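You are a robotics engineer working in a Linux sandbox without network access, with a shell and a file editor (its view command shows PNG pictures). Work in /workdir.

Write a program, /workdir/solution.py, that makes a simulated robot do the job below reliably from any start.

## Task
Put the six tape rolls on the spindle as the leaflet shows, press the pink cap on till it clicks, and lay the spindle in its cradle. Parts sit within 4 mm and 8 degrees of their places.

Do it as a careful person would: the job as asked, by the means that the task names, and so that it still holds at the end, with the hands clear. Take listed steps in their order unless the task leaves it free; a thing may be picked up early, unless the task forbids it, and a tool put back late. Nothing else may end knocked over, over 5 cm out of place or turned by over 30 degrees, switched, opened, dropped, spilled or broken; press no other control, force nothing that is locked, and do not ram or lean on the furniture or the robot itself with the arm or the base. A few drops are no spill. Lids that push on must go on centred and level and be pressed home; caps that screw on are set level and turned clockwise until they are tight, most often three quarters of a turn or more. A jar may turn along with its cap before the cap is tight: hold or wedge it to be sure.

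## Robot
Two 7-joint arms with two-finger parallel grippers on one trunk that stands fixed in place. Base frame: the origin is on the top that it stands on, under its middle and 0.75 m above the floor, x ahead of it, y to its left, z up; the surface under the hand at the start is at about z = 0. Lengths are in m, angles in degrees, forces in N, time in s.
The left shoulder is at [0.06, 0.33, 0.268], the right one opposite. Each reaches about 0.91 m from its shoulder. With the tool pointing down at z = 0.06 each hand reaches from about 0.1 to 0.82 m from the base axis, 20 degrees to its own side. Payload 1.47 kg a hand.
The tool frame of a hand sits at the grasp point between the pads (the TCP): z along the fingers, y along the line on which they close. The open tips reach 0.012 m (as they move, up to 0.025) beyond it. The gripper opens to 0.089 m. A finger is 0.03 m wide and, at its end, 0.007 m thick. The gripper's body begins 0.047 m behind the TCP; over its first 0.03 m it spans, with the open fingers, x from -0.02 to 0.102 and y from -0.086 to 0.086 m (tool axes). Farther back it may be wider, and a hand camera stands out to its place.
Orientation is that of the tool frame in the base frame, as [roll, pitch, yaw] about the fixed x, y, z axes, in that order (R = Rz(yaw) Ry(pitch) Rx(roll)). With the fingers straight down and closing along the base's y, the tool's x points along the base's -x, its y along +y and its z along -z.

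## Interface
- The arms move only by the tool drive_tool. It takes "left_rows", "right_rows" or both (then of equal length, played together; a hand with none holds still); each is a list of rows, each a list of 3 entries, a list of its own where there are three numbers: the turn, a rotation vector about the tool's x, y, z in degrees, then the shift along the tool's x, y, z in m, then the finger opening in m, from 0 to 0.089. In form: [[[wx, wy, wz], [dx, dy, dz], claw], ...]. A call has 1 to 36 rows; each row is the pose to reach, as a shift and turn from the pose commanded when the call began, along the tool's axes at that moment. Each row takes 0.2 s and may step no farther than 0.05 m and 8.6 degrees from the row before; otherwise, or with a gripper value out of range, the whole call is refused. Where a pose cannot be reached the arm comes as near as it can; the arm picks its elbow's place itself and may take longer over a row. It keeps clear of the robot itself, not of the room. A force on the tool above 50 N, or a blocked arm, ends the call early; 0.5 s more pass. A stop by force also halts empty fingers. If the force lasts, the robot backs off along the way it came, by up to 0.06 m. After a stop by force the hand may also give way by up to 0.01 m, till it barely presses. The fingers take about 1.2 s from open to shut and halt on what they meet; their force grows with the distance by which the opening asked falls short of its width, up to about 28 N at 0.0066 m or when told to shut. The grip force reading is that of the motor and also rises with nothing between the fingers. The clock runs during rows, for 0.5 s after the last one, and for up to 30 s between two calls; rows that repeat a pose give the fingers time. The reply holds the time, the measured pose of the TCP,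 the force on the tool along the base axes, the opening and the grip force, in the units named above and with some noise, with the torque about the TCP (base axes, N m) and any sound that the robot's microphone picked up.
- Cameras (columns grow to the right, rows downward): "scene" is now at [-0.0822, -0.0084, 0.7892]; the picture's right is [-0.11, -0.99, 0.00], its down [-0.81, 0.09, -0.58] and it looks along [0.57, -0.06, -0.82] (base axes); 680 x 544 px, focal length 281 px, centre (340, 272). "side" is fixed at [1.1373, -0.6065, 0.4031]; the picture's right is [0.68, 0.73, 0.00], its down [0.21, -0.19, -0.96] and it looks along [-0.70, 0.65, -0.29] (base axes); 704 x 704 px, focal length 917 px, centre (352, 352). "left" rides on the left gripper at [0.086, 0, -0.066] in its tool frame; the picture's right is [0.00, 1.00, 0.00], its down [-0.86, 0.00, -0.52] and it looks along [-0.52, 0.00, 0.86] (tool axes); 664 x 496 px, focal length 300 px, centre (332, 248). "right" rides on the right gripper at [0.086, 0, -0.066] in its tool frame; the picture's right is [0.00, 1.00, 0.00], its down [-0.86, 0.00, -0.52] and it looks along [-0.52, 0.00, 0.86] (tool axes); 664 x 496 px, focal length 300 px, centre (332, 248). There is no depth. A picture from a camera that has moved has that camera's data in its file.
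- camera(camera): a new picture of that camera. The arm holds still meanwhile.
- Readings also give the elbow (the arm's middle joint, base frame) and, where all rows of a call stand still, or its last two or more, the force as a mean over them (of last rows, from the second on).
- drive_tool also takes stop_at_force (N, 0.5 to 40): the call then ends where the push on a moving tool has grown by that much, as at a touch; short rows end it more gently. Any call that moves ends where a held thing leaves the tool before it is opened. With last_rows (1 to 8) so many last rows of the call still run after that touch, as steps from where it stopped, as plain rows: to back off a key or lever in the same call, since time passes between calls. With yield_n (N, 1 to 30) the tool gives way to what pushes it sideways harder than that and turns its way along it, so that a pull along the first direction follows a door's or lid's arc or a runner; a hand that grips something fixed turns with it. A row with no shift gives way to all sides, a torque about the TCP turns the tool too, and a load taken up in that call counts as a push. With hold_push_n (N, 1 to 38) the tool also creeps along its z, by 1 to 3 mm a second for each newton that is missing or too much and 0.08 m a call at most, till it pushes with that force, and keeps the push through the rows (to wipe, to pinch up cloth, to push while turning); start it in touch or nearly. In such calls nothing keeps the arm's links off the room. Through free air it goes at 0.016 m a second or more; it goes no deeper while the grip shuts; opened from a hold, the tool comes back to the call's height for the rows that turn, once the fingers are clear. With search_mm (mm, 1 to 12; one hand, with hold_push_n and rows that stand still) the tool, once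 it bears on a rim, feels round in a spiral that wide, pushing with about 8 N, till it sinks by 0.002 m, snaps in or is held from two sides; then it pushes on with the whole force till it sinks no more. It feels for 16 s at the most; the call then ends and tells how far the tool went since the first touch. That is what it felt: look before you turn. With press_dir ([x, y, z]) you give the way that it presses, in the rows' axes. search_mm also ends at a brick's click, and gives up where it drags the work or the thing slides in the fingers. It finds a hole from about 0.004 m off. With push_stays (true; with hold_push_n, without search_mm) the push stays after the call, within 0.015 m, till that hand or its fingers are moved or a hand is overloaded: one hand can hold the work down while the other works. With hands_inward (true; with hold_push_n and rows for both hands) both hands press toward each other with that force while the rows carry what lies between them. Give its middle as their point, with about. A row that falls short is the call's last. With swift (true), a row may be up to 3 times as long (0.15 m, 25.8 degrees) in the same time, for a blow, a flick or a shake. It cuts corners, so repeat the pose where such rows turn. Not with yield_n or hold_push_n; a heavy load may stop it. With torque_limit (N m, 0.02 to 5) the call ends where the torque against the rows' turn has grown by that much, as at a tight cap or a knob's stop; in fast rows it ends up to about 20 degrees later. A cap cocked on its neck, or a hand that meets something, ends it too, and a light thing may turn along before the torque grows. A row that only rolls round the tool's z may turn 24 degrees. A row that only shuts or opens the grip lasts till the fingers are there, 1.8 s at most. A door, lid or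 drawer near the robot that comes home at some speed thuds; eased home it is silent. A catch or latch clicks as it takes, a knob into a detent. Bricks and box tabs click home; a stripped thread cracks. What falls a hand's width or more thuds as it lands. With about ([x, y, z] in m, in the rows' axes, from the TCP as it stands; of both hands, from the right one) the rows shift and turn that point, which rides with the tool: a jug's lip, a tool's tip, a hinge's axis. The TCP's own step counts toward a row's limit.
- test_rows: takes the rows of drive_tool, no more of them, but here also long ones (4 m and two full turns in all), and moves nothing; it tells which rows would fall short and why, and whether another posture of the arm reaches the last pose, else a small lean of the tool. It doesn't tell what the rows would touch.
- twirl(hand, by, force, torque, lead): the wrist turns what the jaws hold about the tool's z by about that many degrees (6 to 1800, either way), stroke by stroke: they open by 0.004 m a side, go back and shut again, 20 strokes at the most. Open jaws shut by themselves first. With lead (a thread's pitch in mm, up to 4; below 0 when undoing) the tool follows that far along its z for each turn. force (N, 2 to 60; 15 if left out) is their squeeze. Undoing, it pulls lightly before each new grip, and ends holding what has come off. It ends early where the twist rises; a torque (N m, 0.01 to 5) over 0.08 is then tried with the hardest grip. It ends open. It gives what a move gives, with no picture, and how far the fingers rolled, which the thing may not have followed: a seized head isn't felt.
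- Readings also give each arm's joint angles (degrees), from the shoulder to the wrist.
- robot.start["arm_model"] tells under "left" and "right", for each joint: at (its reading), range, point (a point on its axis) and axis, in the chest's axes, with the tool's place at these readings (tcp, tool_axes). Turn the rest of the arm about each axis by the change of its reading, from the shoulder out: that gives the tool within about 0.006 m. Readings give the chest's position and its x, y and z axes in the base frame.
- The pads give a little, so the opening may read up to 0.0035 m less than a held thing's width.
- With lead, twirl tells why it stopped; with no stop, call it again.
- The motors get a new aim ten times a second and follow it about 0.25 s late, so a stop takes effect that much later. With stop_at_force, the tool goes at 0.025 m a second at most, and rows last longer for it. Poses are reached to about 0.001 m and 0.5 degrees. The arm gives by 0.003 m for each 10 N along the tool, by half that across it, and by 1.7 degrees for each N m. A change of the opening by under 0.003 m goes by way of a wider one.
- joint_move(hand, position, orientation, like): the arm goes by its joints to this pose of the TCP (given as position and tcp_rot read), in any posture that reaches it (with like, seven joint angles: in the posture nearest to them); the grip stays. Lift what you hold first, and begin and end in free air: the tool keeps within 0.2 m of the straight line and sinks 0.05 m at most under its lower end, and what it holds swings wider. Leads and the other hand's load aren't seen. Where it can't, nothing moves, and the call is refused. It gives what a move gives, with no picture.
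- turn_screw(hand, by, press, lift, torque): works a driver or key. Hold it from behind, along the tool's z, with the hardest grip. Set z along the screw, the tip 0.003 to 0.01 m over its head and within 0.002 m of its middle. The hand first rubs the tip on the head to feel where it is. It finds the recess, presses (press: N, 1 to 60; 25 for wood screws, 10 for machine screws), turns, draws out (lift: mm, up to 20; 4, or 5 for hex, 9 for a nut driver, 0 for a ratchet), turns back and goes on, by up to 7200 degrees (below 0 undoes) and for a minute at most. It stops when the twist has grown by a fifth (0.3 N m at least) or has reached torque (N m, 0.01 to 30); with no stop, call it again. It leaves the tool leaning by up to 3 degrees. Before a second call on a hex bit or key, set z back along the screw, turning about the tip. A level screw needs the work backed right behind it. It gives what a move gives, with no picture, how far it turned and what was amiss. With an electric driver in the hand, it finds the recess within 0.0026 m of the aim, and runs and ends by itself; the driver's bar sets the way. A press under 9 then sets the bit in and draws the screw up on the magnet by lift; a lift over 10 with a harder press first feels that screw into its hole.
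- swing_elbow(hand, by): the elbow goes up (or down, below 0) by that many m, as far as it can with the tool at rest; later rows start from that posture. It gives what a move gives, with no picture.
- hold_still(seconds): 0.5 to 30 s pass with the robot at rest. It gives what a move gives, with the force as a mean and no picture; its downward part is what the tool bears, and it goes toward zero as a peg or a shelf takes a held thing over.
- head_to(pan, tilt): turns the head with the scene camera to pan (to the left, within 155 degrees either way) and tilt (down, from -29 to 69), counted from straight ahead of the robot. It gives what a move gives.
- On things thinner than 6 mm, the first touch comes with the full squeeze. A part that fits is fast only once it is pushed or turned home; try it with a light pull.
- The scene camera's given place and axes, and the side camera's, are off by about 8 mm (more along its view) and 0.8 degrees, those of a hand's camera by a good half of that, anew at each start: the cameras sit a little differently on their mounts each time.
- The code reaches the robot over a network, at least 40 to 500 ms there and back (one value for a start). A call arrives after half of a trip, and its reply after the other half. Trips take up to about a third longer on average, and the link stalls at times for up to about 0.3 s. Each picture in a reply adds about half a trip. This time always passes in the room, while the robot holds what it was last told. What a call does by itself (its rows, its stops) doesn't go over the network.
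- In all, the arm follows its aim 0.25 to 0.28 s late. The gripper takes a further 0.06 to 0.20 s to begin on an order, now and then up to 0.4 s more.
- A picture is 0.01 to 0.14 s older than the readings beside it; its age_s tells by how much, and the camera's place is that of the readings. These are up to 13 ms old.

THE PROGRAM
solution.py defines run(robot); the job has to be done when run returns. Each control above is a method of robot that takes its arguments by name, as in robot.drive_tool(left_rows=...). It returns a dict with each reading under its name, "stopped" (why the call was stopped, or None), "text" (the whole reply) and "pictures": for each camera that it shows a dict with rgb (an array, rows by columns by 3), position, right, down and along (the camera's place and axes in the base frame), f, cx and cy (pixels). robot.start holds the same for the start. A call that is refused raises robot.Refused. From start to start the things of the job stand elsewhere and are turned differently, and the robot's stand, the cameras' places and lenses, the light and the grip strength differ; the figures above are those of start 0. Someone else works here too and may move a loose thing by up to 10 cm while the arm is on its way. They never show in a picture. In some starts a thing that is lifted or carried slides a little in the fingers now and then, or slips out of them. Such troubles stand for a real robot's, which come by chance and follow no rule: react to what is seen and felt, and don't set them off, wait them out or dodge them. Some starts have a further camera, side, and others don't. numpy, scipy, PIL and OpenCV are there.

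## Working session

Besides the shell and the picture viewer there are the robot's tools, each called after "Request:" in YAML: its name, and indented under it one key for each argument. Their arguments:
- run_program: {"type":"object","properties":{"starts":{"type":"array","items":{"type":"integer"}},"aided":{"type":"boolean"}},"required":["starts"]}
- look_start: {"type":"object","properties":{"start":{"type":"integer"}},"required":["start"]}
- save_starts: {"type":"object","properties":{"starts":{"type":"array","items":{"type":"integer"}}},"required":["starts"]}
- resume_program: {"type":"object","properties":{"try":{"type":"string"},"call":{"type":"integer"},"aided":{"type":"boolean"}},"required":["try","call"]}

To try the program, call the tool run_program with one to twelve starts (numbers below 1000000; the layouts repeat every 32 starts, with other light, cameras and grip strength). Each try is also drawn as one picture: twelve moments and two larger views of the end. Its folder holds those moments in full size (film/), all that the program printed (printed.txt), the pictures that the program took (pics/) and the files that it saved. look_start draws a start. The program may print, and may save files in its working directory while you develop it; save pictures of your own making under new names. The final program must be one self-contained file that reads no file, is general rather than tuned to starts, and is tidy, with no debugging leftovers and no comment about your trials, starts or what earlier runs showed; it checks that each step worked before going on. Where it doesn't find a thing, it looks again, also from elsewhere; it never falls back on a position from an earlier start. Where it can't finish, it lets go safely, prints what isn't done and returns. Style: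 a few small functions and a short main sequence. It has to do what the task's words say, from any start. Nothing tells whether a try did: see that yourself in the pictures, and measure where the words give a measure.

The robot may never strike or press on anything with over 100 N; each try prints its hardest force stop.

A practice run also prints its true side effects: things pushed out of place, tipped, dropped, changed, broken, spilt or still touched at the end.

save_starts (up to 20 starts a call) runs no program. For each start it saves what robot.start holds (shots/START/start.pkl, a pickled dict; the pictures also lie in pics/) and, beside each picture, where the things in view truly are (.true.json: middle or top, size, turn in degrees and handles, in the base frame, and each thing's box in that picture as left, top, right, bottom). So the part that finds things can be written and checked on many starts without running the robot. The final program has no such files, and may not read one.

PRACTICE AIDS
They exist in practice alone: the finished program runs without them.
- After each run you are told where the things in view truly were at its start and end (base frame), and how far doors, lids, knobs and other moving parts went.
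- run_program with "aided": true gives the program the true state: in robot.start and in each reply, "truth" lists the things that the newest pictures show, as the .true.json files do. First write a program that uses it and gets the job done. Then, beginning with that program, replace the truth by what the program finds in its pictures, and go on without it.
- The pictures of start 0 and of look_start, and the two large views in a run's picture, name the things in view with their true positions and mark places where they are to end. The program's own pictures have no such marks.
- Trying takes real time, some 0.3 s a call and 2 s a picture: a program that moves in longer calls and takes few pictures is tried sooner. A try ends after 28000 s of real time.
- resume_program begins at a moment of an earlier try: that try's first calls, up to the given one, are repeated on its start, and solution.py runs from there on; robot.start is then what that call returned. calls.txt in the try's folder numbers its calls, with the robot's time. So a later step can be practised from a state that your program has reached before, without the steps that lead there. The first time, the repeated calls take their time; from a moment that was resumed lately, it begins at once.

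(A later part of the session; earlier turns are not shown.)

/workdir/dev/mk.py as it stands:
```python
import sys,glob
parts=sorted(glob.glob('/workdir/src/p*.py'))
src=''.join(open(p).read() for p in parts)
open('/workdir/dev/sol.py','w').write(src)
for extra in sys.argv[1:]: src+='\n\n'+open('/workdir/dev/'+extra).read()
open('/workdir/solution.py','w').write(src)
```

Request:
run_program:
  starts: [22,23,24,25,26,27,28,29,30,31]

```text
start 22: the program ran to its end; ended at 695 s after 335 calls; force stops 0; side effects: none; picture: runs/021_start22/film.png
truly, at the start (base frame, m): wooden cradle middle [0.549, 0.133, 0.035], turned -10.0 degrees; tape spindle middle [0.41, 0.282, 0.075], turned 76.0 degrees; red tape roll middle [0.389, 0.147, 0.016], turned -33.0 degrees; orange tape roll middle [0.422, -0.195, 0.016], turned 115.0 degrees; yellow tape roll middle [0.336, 0.057, 0.016], turned -66.0 degrees; green tape roll middle [0.47, -0.07, 0.016], turned 111.0 degrees; blue tape roll middle [0.555, -0.053, 0.016], turned -46.0 degrees; purple tape roll middle [0.483, 0.4, 0.008], turned -65.0 degrees; end cap middle [0.6, 0.239, 0.008], turned 30.0 degrees; rack leaflet middle [0.177, 0.02, 0.133], turned 91.0 degrees; tape board middle [0.45, 0.06, 0.012], turned 90.0 degrees
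truly, at the end (base frame, m): wooden cradle middle [0.549, 0.133, 0.035], turned -10.0 degrees; tape spindle middle [0.548, 0.133, 0.051], turned 81.0 degrees; red tape roll middle [0.586, 0.127, 0.049], turned -81.0 degrees; orange tape roll middle [0.571, 0.129, 0.049], turned 95.0 degrees; yellow tape roll middle [0.557, 0.131, 0.05], turned -93.0 degrees; green tape roll middle [0.54, 0.134, 0.05], turned 81.0 degrees; blue tape roll middle [0.525, 0.137, 0.051], turned 77.0 degrees; purple tape roll middle [0.51, 0.14, 0.051], turned -99.0 degrees; end cap middle [0.499, 0.141, 0.052], turned 49.0 degrees; tape board middle [0.45, 0.06, 0.012], turned 90.0 degrees

start 23: the program ran to its end; ended at 671 s after 364 calls; force stops 0; side effects: none; picture: runs/021_start23/film.png
truly, at the start (base frame, m): wooden cradle middle [0.516, -0.04, 0.036], turned 90.0 degrees; tape spindle middle [0.348, 0.027, 0.075], turned 33.0 degrees; red tape roll middle [0.49, 0.253, 0.008], turned 21.0 degrees; orange tape roll middle [0.345, -0.25, 0.016], turned -75.0 degrees; yellow tape roll middle [0.414, -0.111, 0.016], turned 106.0 degrees; green tape roll middle [0.59, -0.022, 0.013], turned -100.0 degrees; blue tape roll middle [0.579, -0.143, 0.016], turned 81.0 degrees; purple tape roll middle [0.499, 0.134, 0.016], turned -141.0 degrees; end cap middle [0.576, 0.147, 0.012], turned 176.0 degrees; rack leaflet middle [0.19, 0.027, 0.133], turned 94.0 degrees; tape board middle [0.45, -0.04, 0.012], turned 90.0 degrees
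truly, at the end (base frame, m): wooden cradle middle [0.477, 0.016, 0.036], turned 91.0 degrees; tape spindle middle [0.478, 0.016, 0.052], turned 0.0 degrees; red tape roll middle [0.477, 0.054, 0.051], turned 0.0 degrees; orange tape roll middle [0.477, 0.039, 0.051], turned 0.0 degrees; yellow tape roll middle [0.478, 0.022, 0.051], turned -180.0 degrees; green tape roll middle [0.478, 0.007, 0.051], turned -180.0 degrees; blue tape roll middle [0.478, -0.008, 0.051], turned -180.0 degrees; purple tape roll middle [0.478, -0.023, 0.051], turned -180.0 degrees; end cap middle [0.478, -0.035, 0.052], turned -180.0 degrees; tape board middle [0.45, -0.04, 0.012], turned 90.0 degrees
Setback: the cradle is not where it should be.

start 24: the program ran to its end; ended at 661 s after 316 calls; force stops 0; side effects: none; picture: runs/021_start24/film.png
truly, at the start (base frame, m): wooden cradle middle [0.361, 0.088, 0.036], turned 157.0 degrees; tape spindle middle [0.606, -0.156, 0.067], turned -29.0 degrees; red tape roll middle [0.531, 0.14, 0.016], turned 83.0 degrees; orange tape roll middle [0.597, -0.249, 0.012], turned 66.0 degrees; yellow tape roll middle [0.374, 0.212, 0.016], turned 30.0 degrees; green tape roll middle [0.486, -0.333, 0.008], turned -118.0 degrees; blue tape roll middle [0.338, -0.163, 0.016], turned -123.0 degrees; purple tape roll middle [0.556, 0.303, 0.008], turned 99.0 degrees; end cap middle [0.54, 0.073, 0.012], turned 104.0 degrees; rack leaflet middle [0.175, -0.04, 0.133], turned 90.0 degrees; tape board middle [0.45, -0.04, 0.012], turned 90.0 degrees
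truly, at the end (base frame, m): wooden cradle middle [0.361, 0.088, 0.036], turned 157.0 degrees; tape spindle middle [0.361, 0.088, 0.052], turned 67.0 degrees; red tape roll middle [0.326, 0.102, 0.051], turned -113.0 degrees; orange tape roll middle [0.341, 0.096, 0.051], turned -113.0 degrees; yellow tape roll middle [0.355, 0.09, 0.051], turned 67.0 degrees; green tape roll middle [0.369, 0.085, 0.051], turned 67.0 degrees; blue tape roll middle [0.383, 0.079, 0.051], turned 68.0 degrees; purple tape roll middle [0.397, 0.073, 0.051], turned 67.0 degrees; end cap middle [0.407, 0.068, 0.052], turned -113.0 degrees; tape board middle [0.45, -0.04, 0.012], turned 90.0 degrees

start 25: the program ran to its end; ended at 719 s after 321 calls; force stops 0; side effects: none; picture: runs/021_start25/film.png
truly, at the start (base frame, m): wooden cradle middle [0.56, -0.029, 0.036], turned 130.0 degrees; tape spindle middle [0.48, 0.272, 0.075], turned 45.0 degrees; red tape roll middle [0.331, 0.275, 0.016], turned 81.0 degrees; orange tape roll middle [0.515, -0.212, 0.013], turned 67.0 degrees; yellow tape roll middle [0.56, 0.288, 0.016], turned -117.0 degrees; green tape roll middle [0.443, -0.218, 0.012], turned -1.0 degrees; blue tape roll middle [0.354, 0.137, 0.016], turned 67.0 degrees; purple tape roll middle [0.459, 0.354, 0.008], turned 124.0 degrees; end cap middle [0.553, 0.089, 0.012], turned -148.0 degrees; rack leaflet middle [0.196, -0.003, 0.133], turned 87.0 degrees; tape board middle [0.45, 0.06, 0.012], turned 90.0 degrees
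truly, at the end (base frame, m): wooden cradle middle [0.56, -0.029, 0.036], turned 130.0 degrees; tape spindle middle [0.56, -0.029, 0.052], turned 40.0 degrees; red tape roll middle [0.584, -0.058, 0.051], turned 40.0 degrees; orange tape roll middle [0.575, -0.047, 0.051], turned -140.0 degrees; yellow tape roll middle [0.563, -0.034, 0.051], turned -140.0 degrees; green tape roll middle [0.554, -0.022, 0.051], turned 40.0 degrees; blue tape roll middle [0.544, -0.011, 0.051], turned 40.0 degrees; purple tape roll middle [0.535, 0.001, 0.051], turned 40.0 degrees; end cap middle [0.528, 0.01, 0.052], turned -140.0 degrees; tape board middle [0.45, 0.06, 0.012], turned 90.0 degrees

start 26: the program ran to its end; ended at 1324 s after 610 calls; force stops 0; side effects: none; picture: runs/021_start26/film.png
truly, at the start (base frame, m): wooden cradle middle [0.426, 0.036, 0.036], turned 175.0 degrees; tape spindle middle [0.608, -0.015, 0.067], turned 12.0 degrees; red tape roll middle [0.528, 0.309, 0.016], turned -81.0 degrees; orange tape roll middle [0.433, 0.165, 0.016], turned 20.0 degrees; yellow tape roll middle [0.525, 0.443, 0.008], turned -146.0 degrees; green tape roll middle [0.458, -0.129, 0.008], turned 49.0 degrees; blue tape roll middle [0.398, 0.248, 0.016], turned -105.0 degrees; purple tape roll middle [0.593, 0.131, 0.013], turned 156.0 degrees; end cap middle [0.595, 0.4, 0.009], turned 110.0 degrees; rack leaflet middle [0.193, 0.029, 0.133], turned 93.0 degrees; tape board middle [0.45, 0.16, 0.012], turned 90.0 degrees
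truly, at the end (base frame, m): wooden cradle middle [0.426, 0.036, 0.036], turned 175.0 degrees; tape spindle middle [0.39, 0.16, 0.077], turned 41.0 degrees; red tape roll middle [0.539, 0.29, 0.031], turned 125.0 degrees; orange tape roll middle [0.539, 0.29, 0.016], turned -177.0 degrees; yellow tape roll middle [0.525, 0.443, 0.008], turned -146.0 degrees; green tape roll middle [0.458, -0.129, 0.008], turned 49.0 degrees; blue tape roll middle [0.398, 0.248, 0.016], turned -105.0 degrees; purple tape roll middle [0.593, 0.131, 0.013], turned 156.0 degrees; end cap middle [0.595, 0.4, 0.009], turned 110.0 degrees; tape board middle [0.45, 0.16, 0.012], turned 90.0 degrees
Setback: the orange roll cannot be brought to the mat as it is held.
Setback: the orange roll is not in the fingers.
Setback: the orange roll is not where it should be.
Setback: the orange roll was not found.
Setback: the orange roll is not where it should be.
Setback: the orange roll is not where it should be.
Setback: the orange roll was not found.
Setback: the orange roll is not where it should be.
Setback: the orange roll was not found.
Setback: the orange roll was not found.
Setback: the orange roll is not where it should be.
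Setback: the orange roll was not found.
Not done: the spindle is not in its cradle. Not fitted: orange roll, yellow roll, green roll, blue roll, purple roll, cap.

start 27: the program ran to its end; ended at 649 s after 335 calls; force stops 0; side effects: none; picture: runs/021_start27/film.png
truly, at the start (base frame, m): wooden cradle middle [0.551, 0.065, 0.036], turned -58.0 degrees; tape spindle middle [0.504, 0.346, 0.067], turned -40.0 degrees; red tape roll middle [0.605, 0.182, 0.008], turned 154.0 degrees; orange tape roll middle [0.316, 0.067, 0.015], turned 172.0 degrees; yellow tape roll middle [0.404, 0.237, 0.016], turned -57.0 degrees; green tape roll middle [0.438, -0.171, 0.016], turned 35.0 degrees; blue tape roll middle [0.565, -0.067, 0.016], turned -124.0 degrees; purple tape roll middle [0.315, 0.278, 0.014], turned -135.0 degrees; end cap middle [0.601, 0.3, 0.004], turned 23.0 degrees; tape board middle [0.45, 0.06, 0.012], turned 90.0 degrees; rack leaflet middle [0.174, 0.011, 0.133], turned 92.0 degrees
truly, at the end (base frame, m): wooden cradle middle [0.551, 0.065, 0.036], turned -57.0 degrees; tape spindle middle [0.551, 0.066, 0.052], turned 32.0 degrees; red tape roll middle [0.572, 0.033, 0.051], turned -147.0 degrees; orange tape roll middle [0.564, 0.046, 0.051], turned -147.0 degrees; yellow tape roll middle [0.555, 0.06, 0.051], turned -147.0 degrees; green tape roll middle [0.547, 0.073, 0.051], turned 33.0 degrees; blue tape roll middle [0.539, 0.085, 0.051], turned -148.0 degrees; purple tape roll middle [0.531, 0.098, 0.051], turned 32.0 degrees; end cap middle [0.524, 0.108, 0.052], turned 33.0 degrees; tape board middle [0.45, 0.06, 0.012], turned 90.0 degrees

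start 28: the program ran to its end; ended at 688 s after 336 calls; force stops 0; side effects: none; picture: runs/021_start28/film.png
truly, at the start (base frame, m): wooden cradle middle [0.532, -0.057, 0.036], turned 90.0 degrees; tape spindle middle [0.6, 0.052, 0.067], turned 131.0 degrees; red tape roll middle [0.572, 0.158, 0.016], turned -23.0 degrees; orange tape roll middle [0.4, -0.291, 0.016], turned 41.0 degrees; yellow tape roll middle [0.329, 0.031, 0.016], turned 129.0 degrees; green tape roll middle [0.551, -0.275, 0.016], turned 122.0 degrees; blue tape roll middle [0.635, -0.169, 0.008], turned -25.0 degrees; purple tape roll middle [0.369, -0.082, 0.016], turned 172.0 degrees; end cap middle [0.546, -0.184, 0.012], turned -73.0 degrees; tape board middle [0.45, -0.04, 0.012], turned 90.0 degrees; rack leaflet middle [0.178, 0.019, 0.133], turned 91.0 degrees
truly, at the end (base frame, m): wooden cradle middle [0.532, -0.057, 0.036], turned 90.0 degrees; tape spindle middle [0.532, -0.058, 0.052], turned 180.0 degrees; red tape roll middle [0.533, -0.02, 0.051], turned 0.0 degrees; orange tape roll middle [0.532, -0.035, 0.051], turned 180.0 degrees; yellow tape roll middle [0.533, -0.052, 0.051], turned 180.0 degrees; green tape roll middle [0.533, -0.067, 0.051], turned 180.0 degrees; blue tape roll middle [0.532, -0.082, 0.051], turned 0.0 degrees; purple tape roll middle [0.532, -0.097, 0.051], turned 180.0 degrees; end cap middle [0.532, -0.108, 0.052], turned 0.0 degrees; tape board middle [0.45, -0.04, 0.012], turned 90.0 degrees

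start 29: the program ran to its end; ended at 599 s after 329 calls; force stops 0; side effects: none; picture: runs/021_start29/film.png
truly, at the start (base frame, m): wooden cradle middle [0.439, -0.367, 0.033], turned 3.0 degrees; tape spindle middle [0.513, -0.173, 0.075], turned -102.0 degrees; red tape roll middle [0.581, 0.181, 0.012], turned -81.0 degrees; orange tape roll middle [0.357, -0.159, 0.016], turned 61.0 degrees; yellow tape roll middle [0.365, 0.089, 0.016], turned -179.0 degrees; green tape roll middle [0.593, -0.096, 0.013], turned -26.0 degrees; blue tape roll middle [0.575, -0.257, 0.016], turned -14.0 degrees; purple tape roll middle [0.429, 0.181, 0.013], turned -122.0 degrees; end cap middle [0.617, 0.035, 0.004], turned -53.0 degrees; rack leaflet middle [0.185, -0.04, 0.133], turned 86.0 degrees; tape board middle [0.45, -0.09, 0.012], turned 90.0 degrees
truly, at the end (base frame, m): wooden cradle middle [0.439, -0.367, 0.033], turned 3.0 degrees; tape spindle middle [0.439, -0.37, 0.048], turned 93.0 degrees; red tape roll middle [0.401, -0.372, 0.047], turned -87.0 degrees; orange tape roll middle [0.416, -0.371, 0.047], turned 93.0 degrees; yellow tape roll middle [0.431, -0.371, 0.047], turned -87.0 degrees; green tape roll middle [0.446, -0.37, 0.047], turned 93.0 degrees; blue tape roll middle [0.461, -0.369, 0.047], turned 93.0 degrees; purple tape roll middle [0.477, -0.369, 0.047], turned -87.0 degrees; end cap middle [0.489, -0.368, 0.048], turned 93.0 degrees; tape board middle [0.45, -0.09, 0.012], turned 90.0 degrees

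start 30: the program ran to its end; ended at 700 s after 317 calls; force stops 0; side effects: none; picture: runs/021_start30/film.png
truly, at the start (base frame, m): wooden cradle middle [0.556, -0.035, 0.036], turned 56.0 degrees; tape spindle middle [0.5, -0.227, 0.075], turned 76.0 degrees; red tape roll middle [0.571, 0.251, 0.008], turned -6.0 degrees; orange tape roll middle [0.515, -0.148, 0.016], turned 98.0 degrees; yellow tape roll middle [0.344, 0.107, 0.016], turned 11.0 degrees; green tape roll middle [0.341, -0.174, 0.016], turned 1.0 degrees; blue tape roll middle [0.548, -0.331, 0.008], turned 138.0 degrees; purple tape roll middle [0.48, 0.155, 0.016], turned -103.0 degrees; end cap middle [0.43, 0.229, 0.01], turned 76.0 degrees; tape board middle [0.45, -0.04, 0.012], turned 90.0 degrees; rack leaflet middle [0.18, 0.02, 0.133], turned 91.0 degrees
truly, at the end (base frame, m): wooden cradle middle [0.556, -0.035, 0.036], turned 56.0 degrees; tape spindle middle [0.556, -0.035, 0.052], turned 146.0 degrees; red tape roll middle [0.578, -0.004, 0.051], turned -34.0 degrees; orange tape roll middle [0.569, -0.017, 0.051], turned 146.0 degrees; yellow tape roll middle [0.56, -0.03, 0.051], turned -34.0 degrees; green tape roll middle [0.552, -0.042, 0.051], turned -34.0 degrees; blue tape roll middle [0.543, -0.055, 0.051], turned 146.0 degrees; purple tape roll middle [0.535, -0.067, 0.051], turned -34.0 degrees; end cap middle [0.528, -0.077, 0.052], turned -34.0 degrees; tape board middle [0.45, -0.04, 0.012], turned 90.0 degrees

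start 31: the program ran to its end; ended at 597 s after 321 calls; force stops 0; side effects: none; picture: runs/021_start31/film.png
truly, at the start (base frame, m): wooden cradle middle [0.596, -0.09, 0.033], turned -107.0 degrees; tape spindle middle [0.467, -0.308, 0.067], turned 128.0 degrees; red tape roll middle [0.455, -0.014, 0.016], turned -72.0 degrees; orange tape roll middle [0.357, 0.168, 0.016], turned -176.0 degrees; yellow tape roll middle [0.495, 0.063, 0.016], turned -54.0 degrees; green tape roll middle [0.562, -0.335, 0.008], turned -137.0 degrees; blue tape roll middle [0.445, -0.152, 0.016], turned 147.0 degrees; purple tape roll middle [0.621, 0.057, 0.008], turned 175.0 degrees; end cap middle [0.336, -0.192, 0.012], turned 134.0 degrees; rack leaflet middle [0.173, 0.028, 0.133], turned 86.0 degrees; tape board middle [0.45, -0.04, 0.012], turned 90.0 degrees
truly, at the end (base frame, m): wooden cradle middle [0.595, -0.09, 0.033], turned -107.0 degrees; tape spindle middle [0.598, -0.089, 0.048], turned -23.0 degrees; red tape roll middle [0.609, -0.053, 0.046], turned -15.0 degrees; orange tape roll middle [0.604, -0.067, 0.047], turned -23.0 degrees; yellow tape roll middle [0.6, -0.082, 0.047], turned 139.0 degrees; green tape roll middle [0.595, -0.096, 0.047], turned 148.0 degrees; blue tape roll middle [0.591, -0.111, 0.048], turned -23.0 degrees; purple tape roll middle [0.586, -0.126, 0.049], turned -33.0 degrees; end cap middle [0.583, -0.137, 0.05], turned 176.0 degrees; tape board middle [0.45, -0.04, 0.012], turned 90.0 degrees
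```

View /workdir/runs/021_start26/film.png

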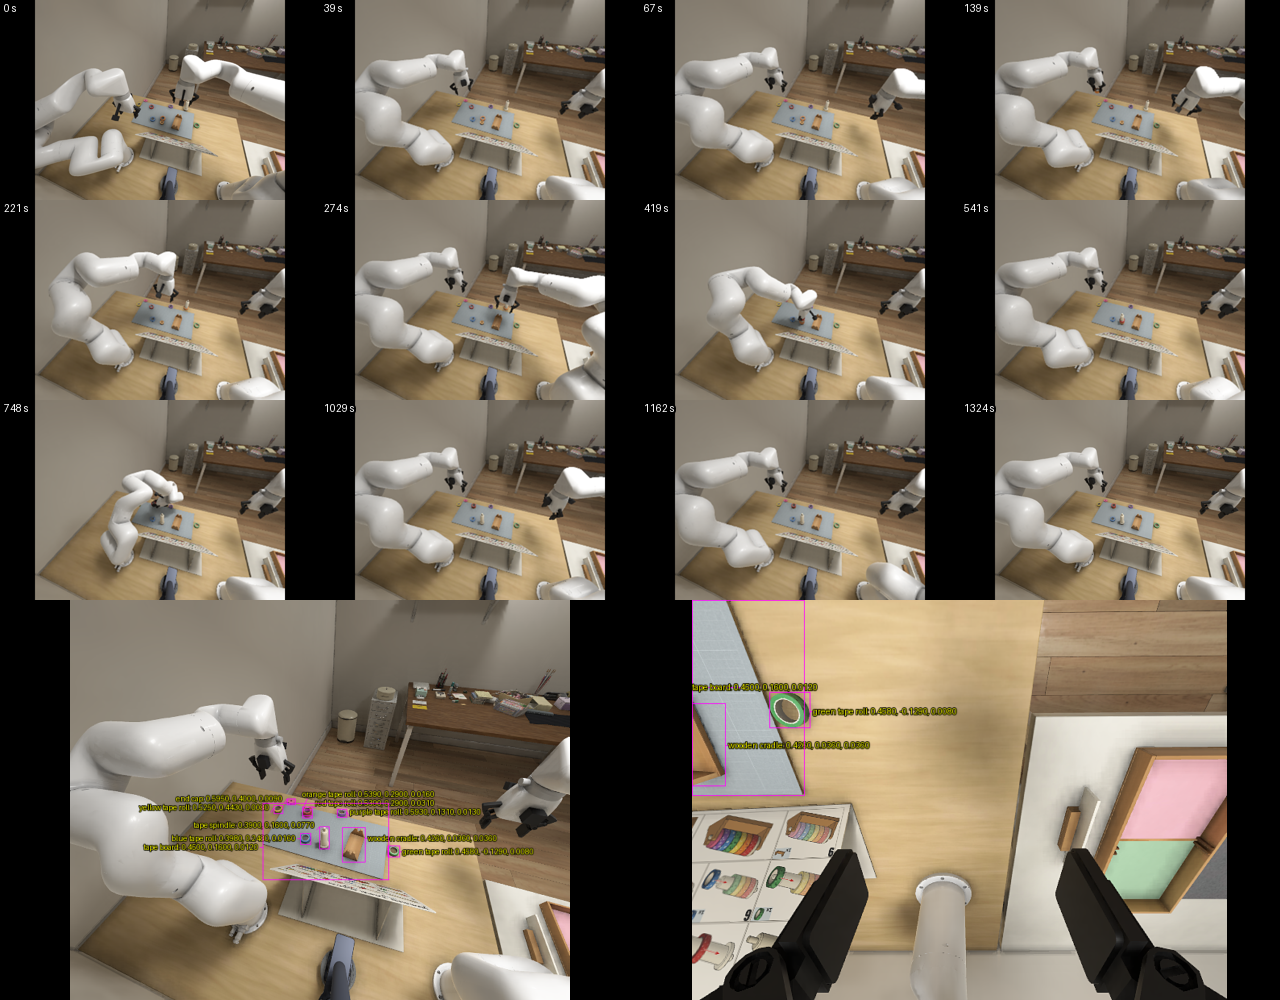

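```bash
cd /workdir/runs/021_start26; ls; ls pics | wc -l; ls pics | head -5; sed -n '40,140p' calls.txt | cut -c1-170 | grep -vE 'hold_still' | head -90
```

```text
calls.txt
film
film.png
pics
printed.txt
solution.py
328
000_left.json
000_left.png
000_right.json
000_right.png
000_scene.json
41 63.7 s camera
42 66.8 s joint_move
44 68.3 s camera
45 71.7 s joint_move
46 73.7 s joint_move
48 75.2 s camera
49 107.8 s joint_move
51 109.3 s camera
52 112.3 s drive_tool
54 113.8 s camera
55 117.1 s drive_tool
57 118.6 s camera
58 122.5 s drive_tool
59 124.3 s drive_tool
60 126.3 s drive_tool
61 127.5 s drive_tool
62 130.7 s drive_tool
63 132.4 s joint_move
64 133.8 s drive_tool
65 136.2 s joint_move
66 138.4 s joint_move
68 140.1 s camera
69 143.2 s joint_move
71 144.7 s camera
72 147.3 s joint_move
74 148.8 s camera
75 151.1 s joint_move
77 152.7 s camera
78 155.0 s joint_move
80 156.6 s camera
81 159.0 s joint_move
82 161.0 s joint_move
84 162.8 s camera
85 187.5 s joint_move
87 189.1 s camera
88 191.3 s drive_tool
90 192.9 s camera
91 196.0 s drive_tool
93 197.7 s camera
94 202.5 s drive_tool
95 204.2 s drive_tool
96 205.8 s drive_tool
97 207.0 s drive_tool
98 209.6 s drive_tool
99 211.7 s joint_move
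100 213.9 s drive_tool
101 216.7 s joint_move
102 219.3 s joint_move
104 220.8 s camera
105 223.9 s joint_move
107 225.5 s camera
108 228.4 s joint_move
110 230.0 s camera
111 232.1 s joint_move
113 233.7 s camera
114 246.1 s joint_move
116 247.6 s camera
117 250.9 s joint_move
119 252.4 s camera
120 253.9 s drive_tool
121 256.7 s joint_move
122 259.4 s joint_move
124 260.9 s camera
125 264.1 s joint_move
127 265.8 s camera
128 268.8 s joint_move
130 270.4 s camera
131 272.5 s joint_move
133 274.1 s camera
134 276.5 s joint_move
136 278.0 s camera
137 281.4 s joint_move
139 283.0 s camera
140 313.7 s joint_move
```

```bash
cd /workdir/dev && python3 mk.py hooks.py && echo "ATTEMPTS=4" >> ../solution.py
```

```text
(no output)
```

Request:
run_program:
  starts: [26]
  aided: true

```text
start 26: the program ran to its end; ended at 496 s after 240 calls; force stops 0; side effects: none; picture: runs/022_start26/film.png
truly, at the start (base frame, m): wooden cradle middle [0.426, 0.036, 0.036], turned 175.0 degrees; tape spindle middle [0.608, -0.015, 0.067], turned 12.0 degrees; red tape roll middle [0.528, 0.309, 0.016], turned -81.0 degrees; orange tape roll middle [0.433, 0.165, 0.016], turned 20.0 degrees; yellow tape roll middle [0.525, 0.443, 0.008], turned -146.0 degrees; green tape roll middle [0.458, -0.129, 0.008], turned 49.0 degrees; blue tape roll middle [0.398, 0.248, 0.016], turned -105.0 degrees; purple tape roll middle [0.593, 0.131, 0.013], turned 156.0 degrees; end cap middle [0.595, 0.4, 0.009], turned 110.0 degrees; rack leaflet middle [0.193, 0.029, 0.133], turned 93.0 degrees; tape board middle [0.45, 0.16, 0.012], turned 90.0 degrees
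truly, at the end (base frame, m): wooden cradle middle [0.426, 0.036, 0.036], turned 175.0 degrees; tape spindle middle [0.391, 0.16, 0.077], turned 42.0 degrees; red tape roll middle [0.391, 0.159, 0.054], turned -62.0 degrees; orange tape roll middle [0.39, 0.161, 0.039], turned -17.0 degrees; yellow tape roll middle [0.525, 0.443, 0.008], turned -146.0 degrees; green tape roll middle [0.458, -0.129, 0.008], turned 49.0 degrees; blue tape roll middle [0.398, 0.248, 0.016], turned -105.0 degrees; purple tape roll middle [0.593, 0.131, 0.013], turned 156.0 degrees; end cap middle [0.595, 0.4, 0.009], turned 110.0 degrees; tape board middle [0.45, 0.16, 0.012], turned 90.0 degrees
Setback: the orange roll cannot be brought to the mat as it is held.
Setback: the orange roll is not in the fingers.
Setback: the red roll has not settled.
Setback: no hand can get at the red roll.
Not done: the spindle is not in its cradle. Not fitted: red roll, orange roll, yellow roll, green roll, blue roll, purple roll, cap.
```

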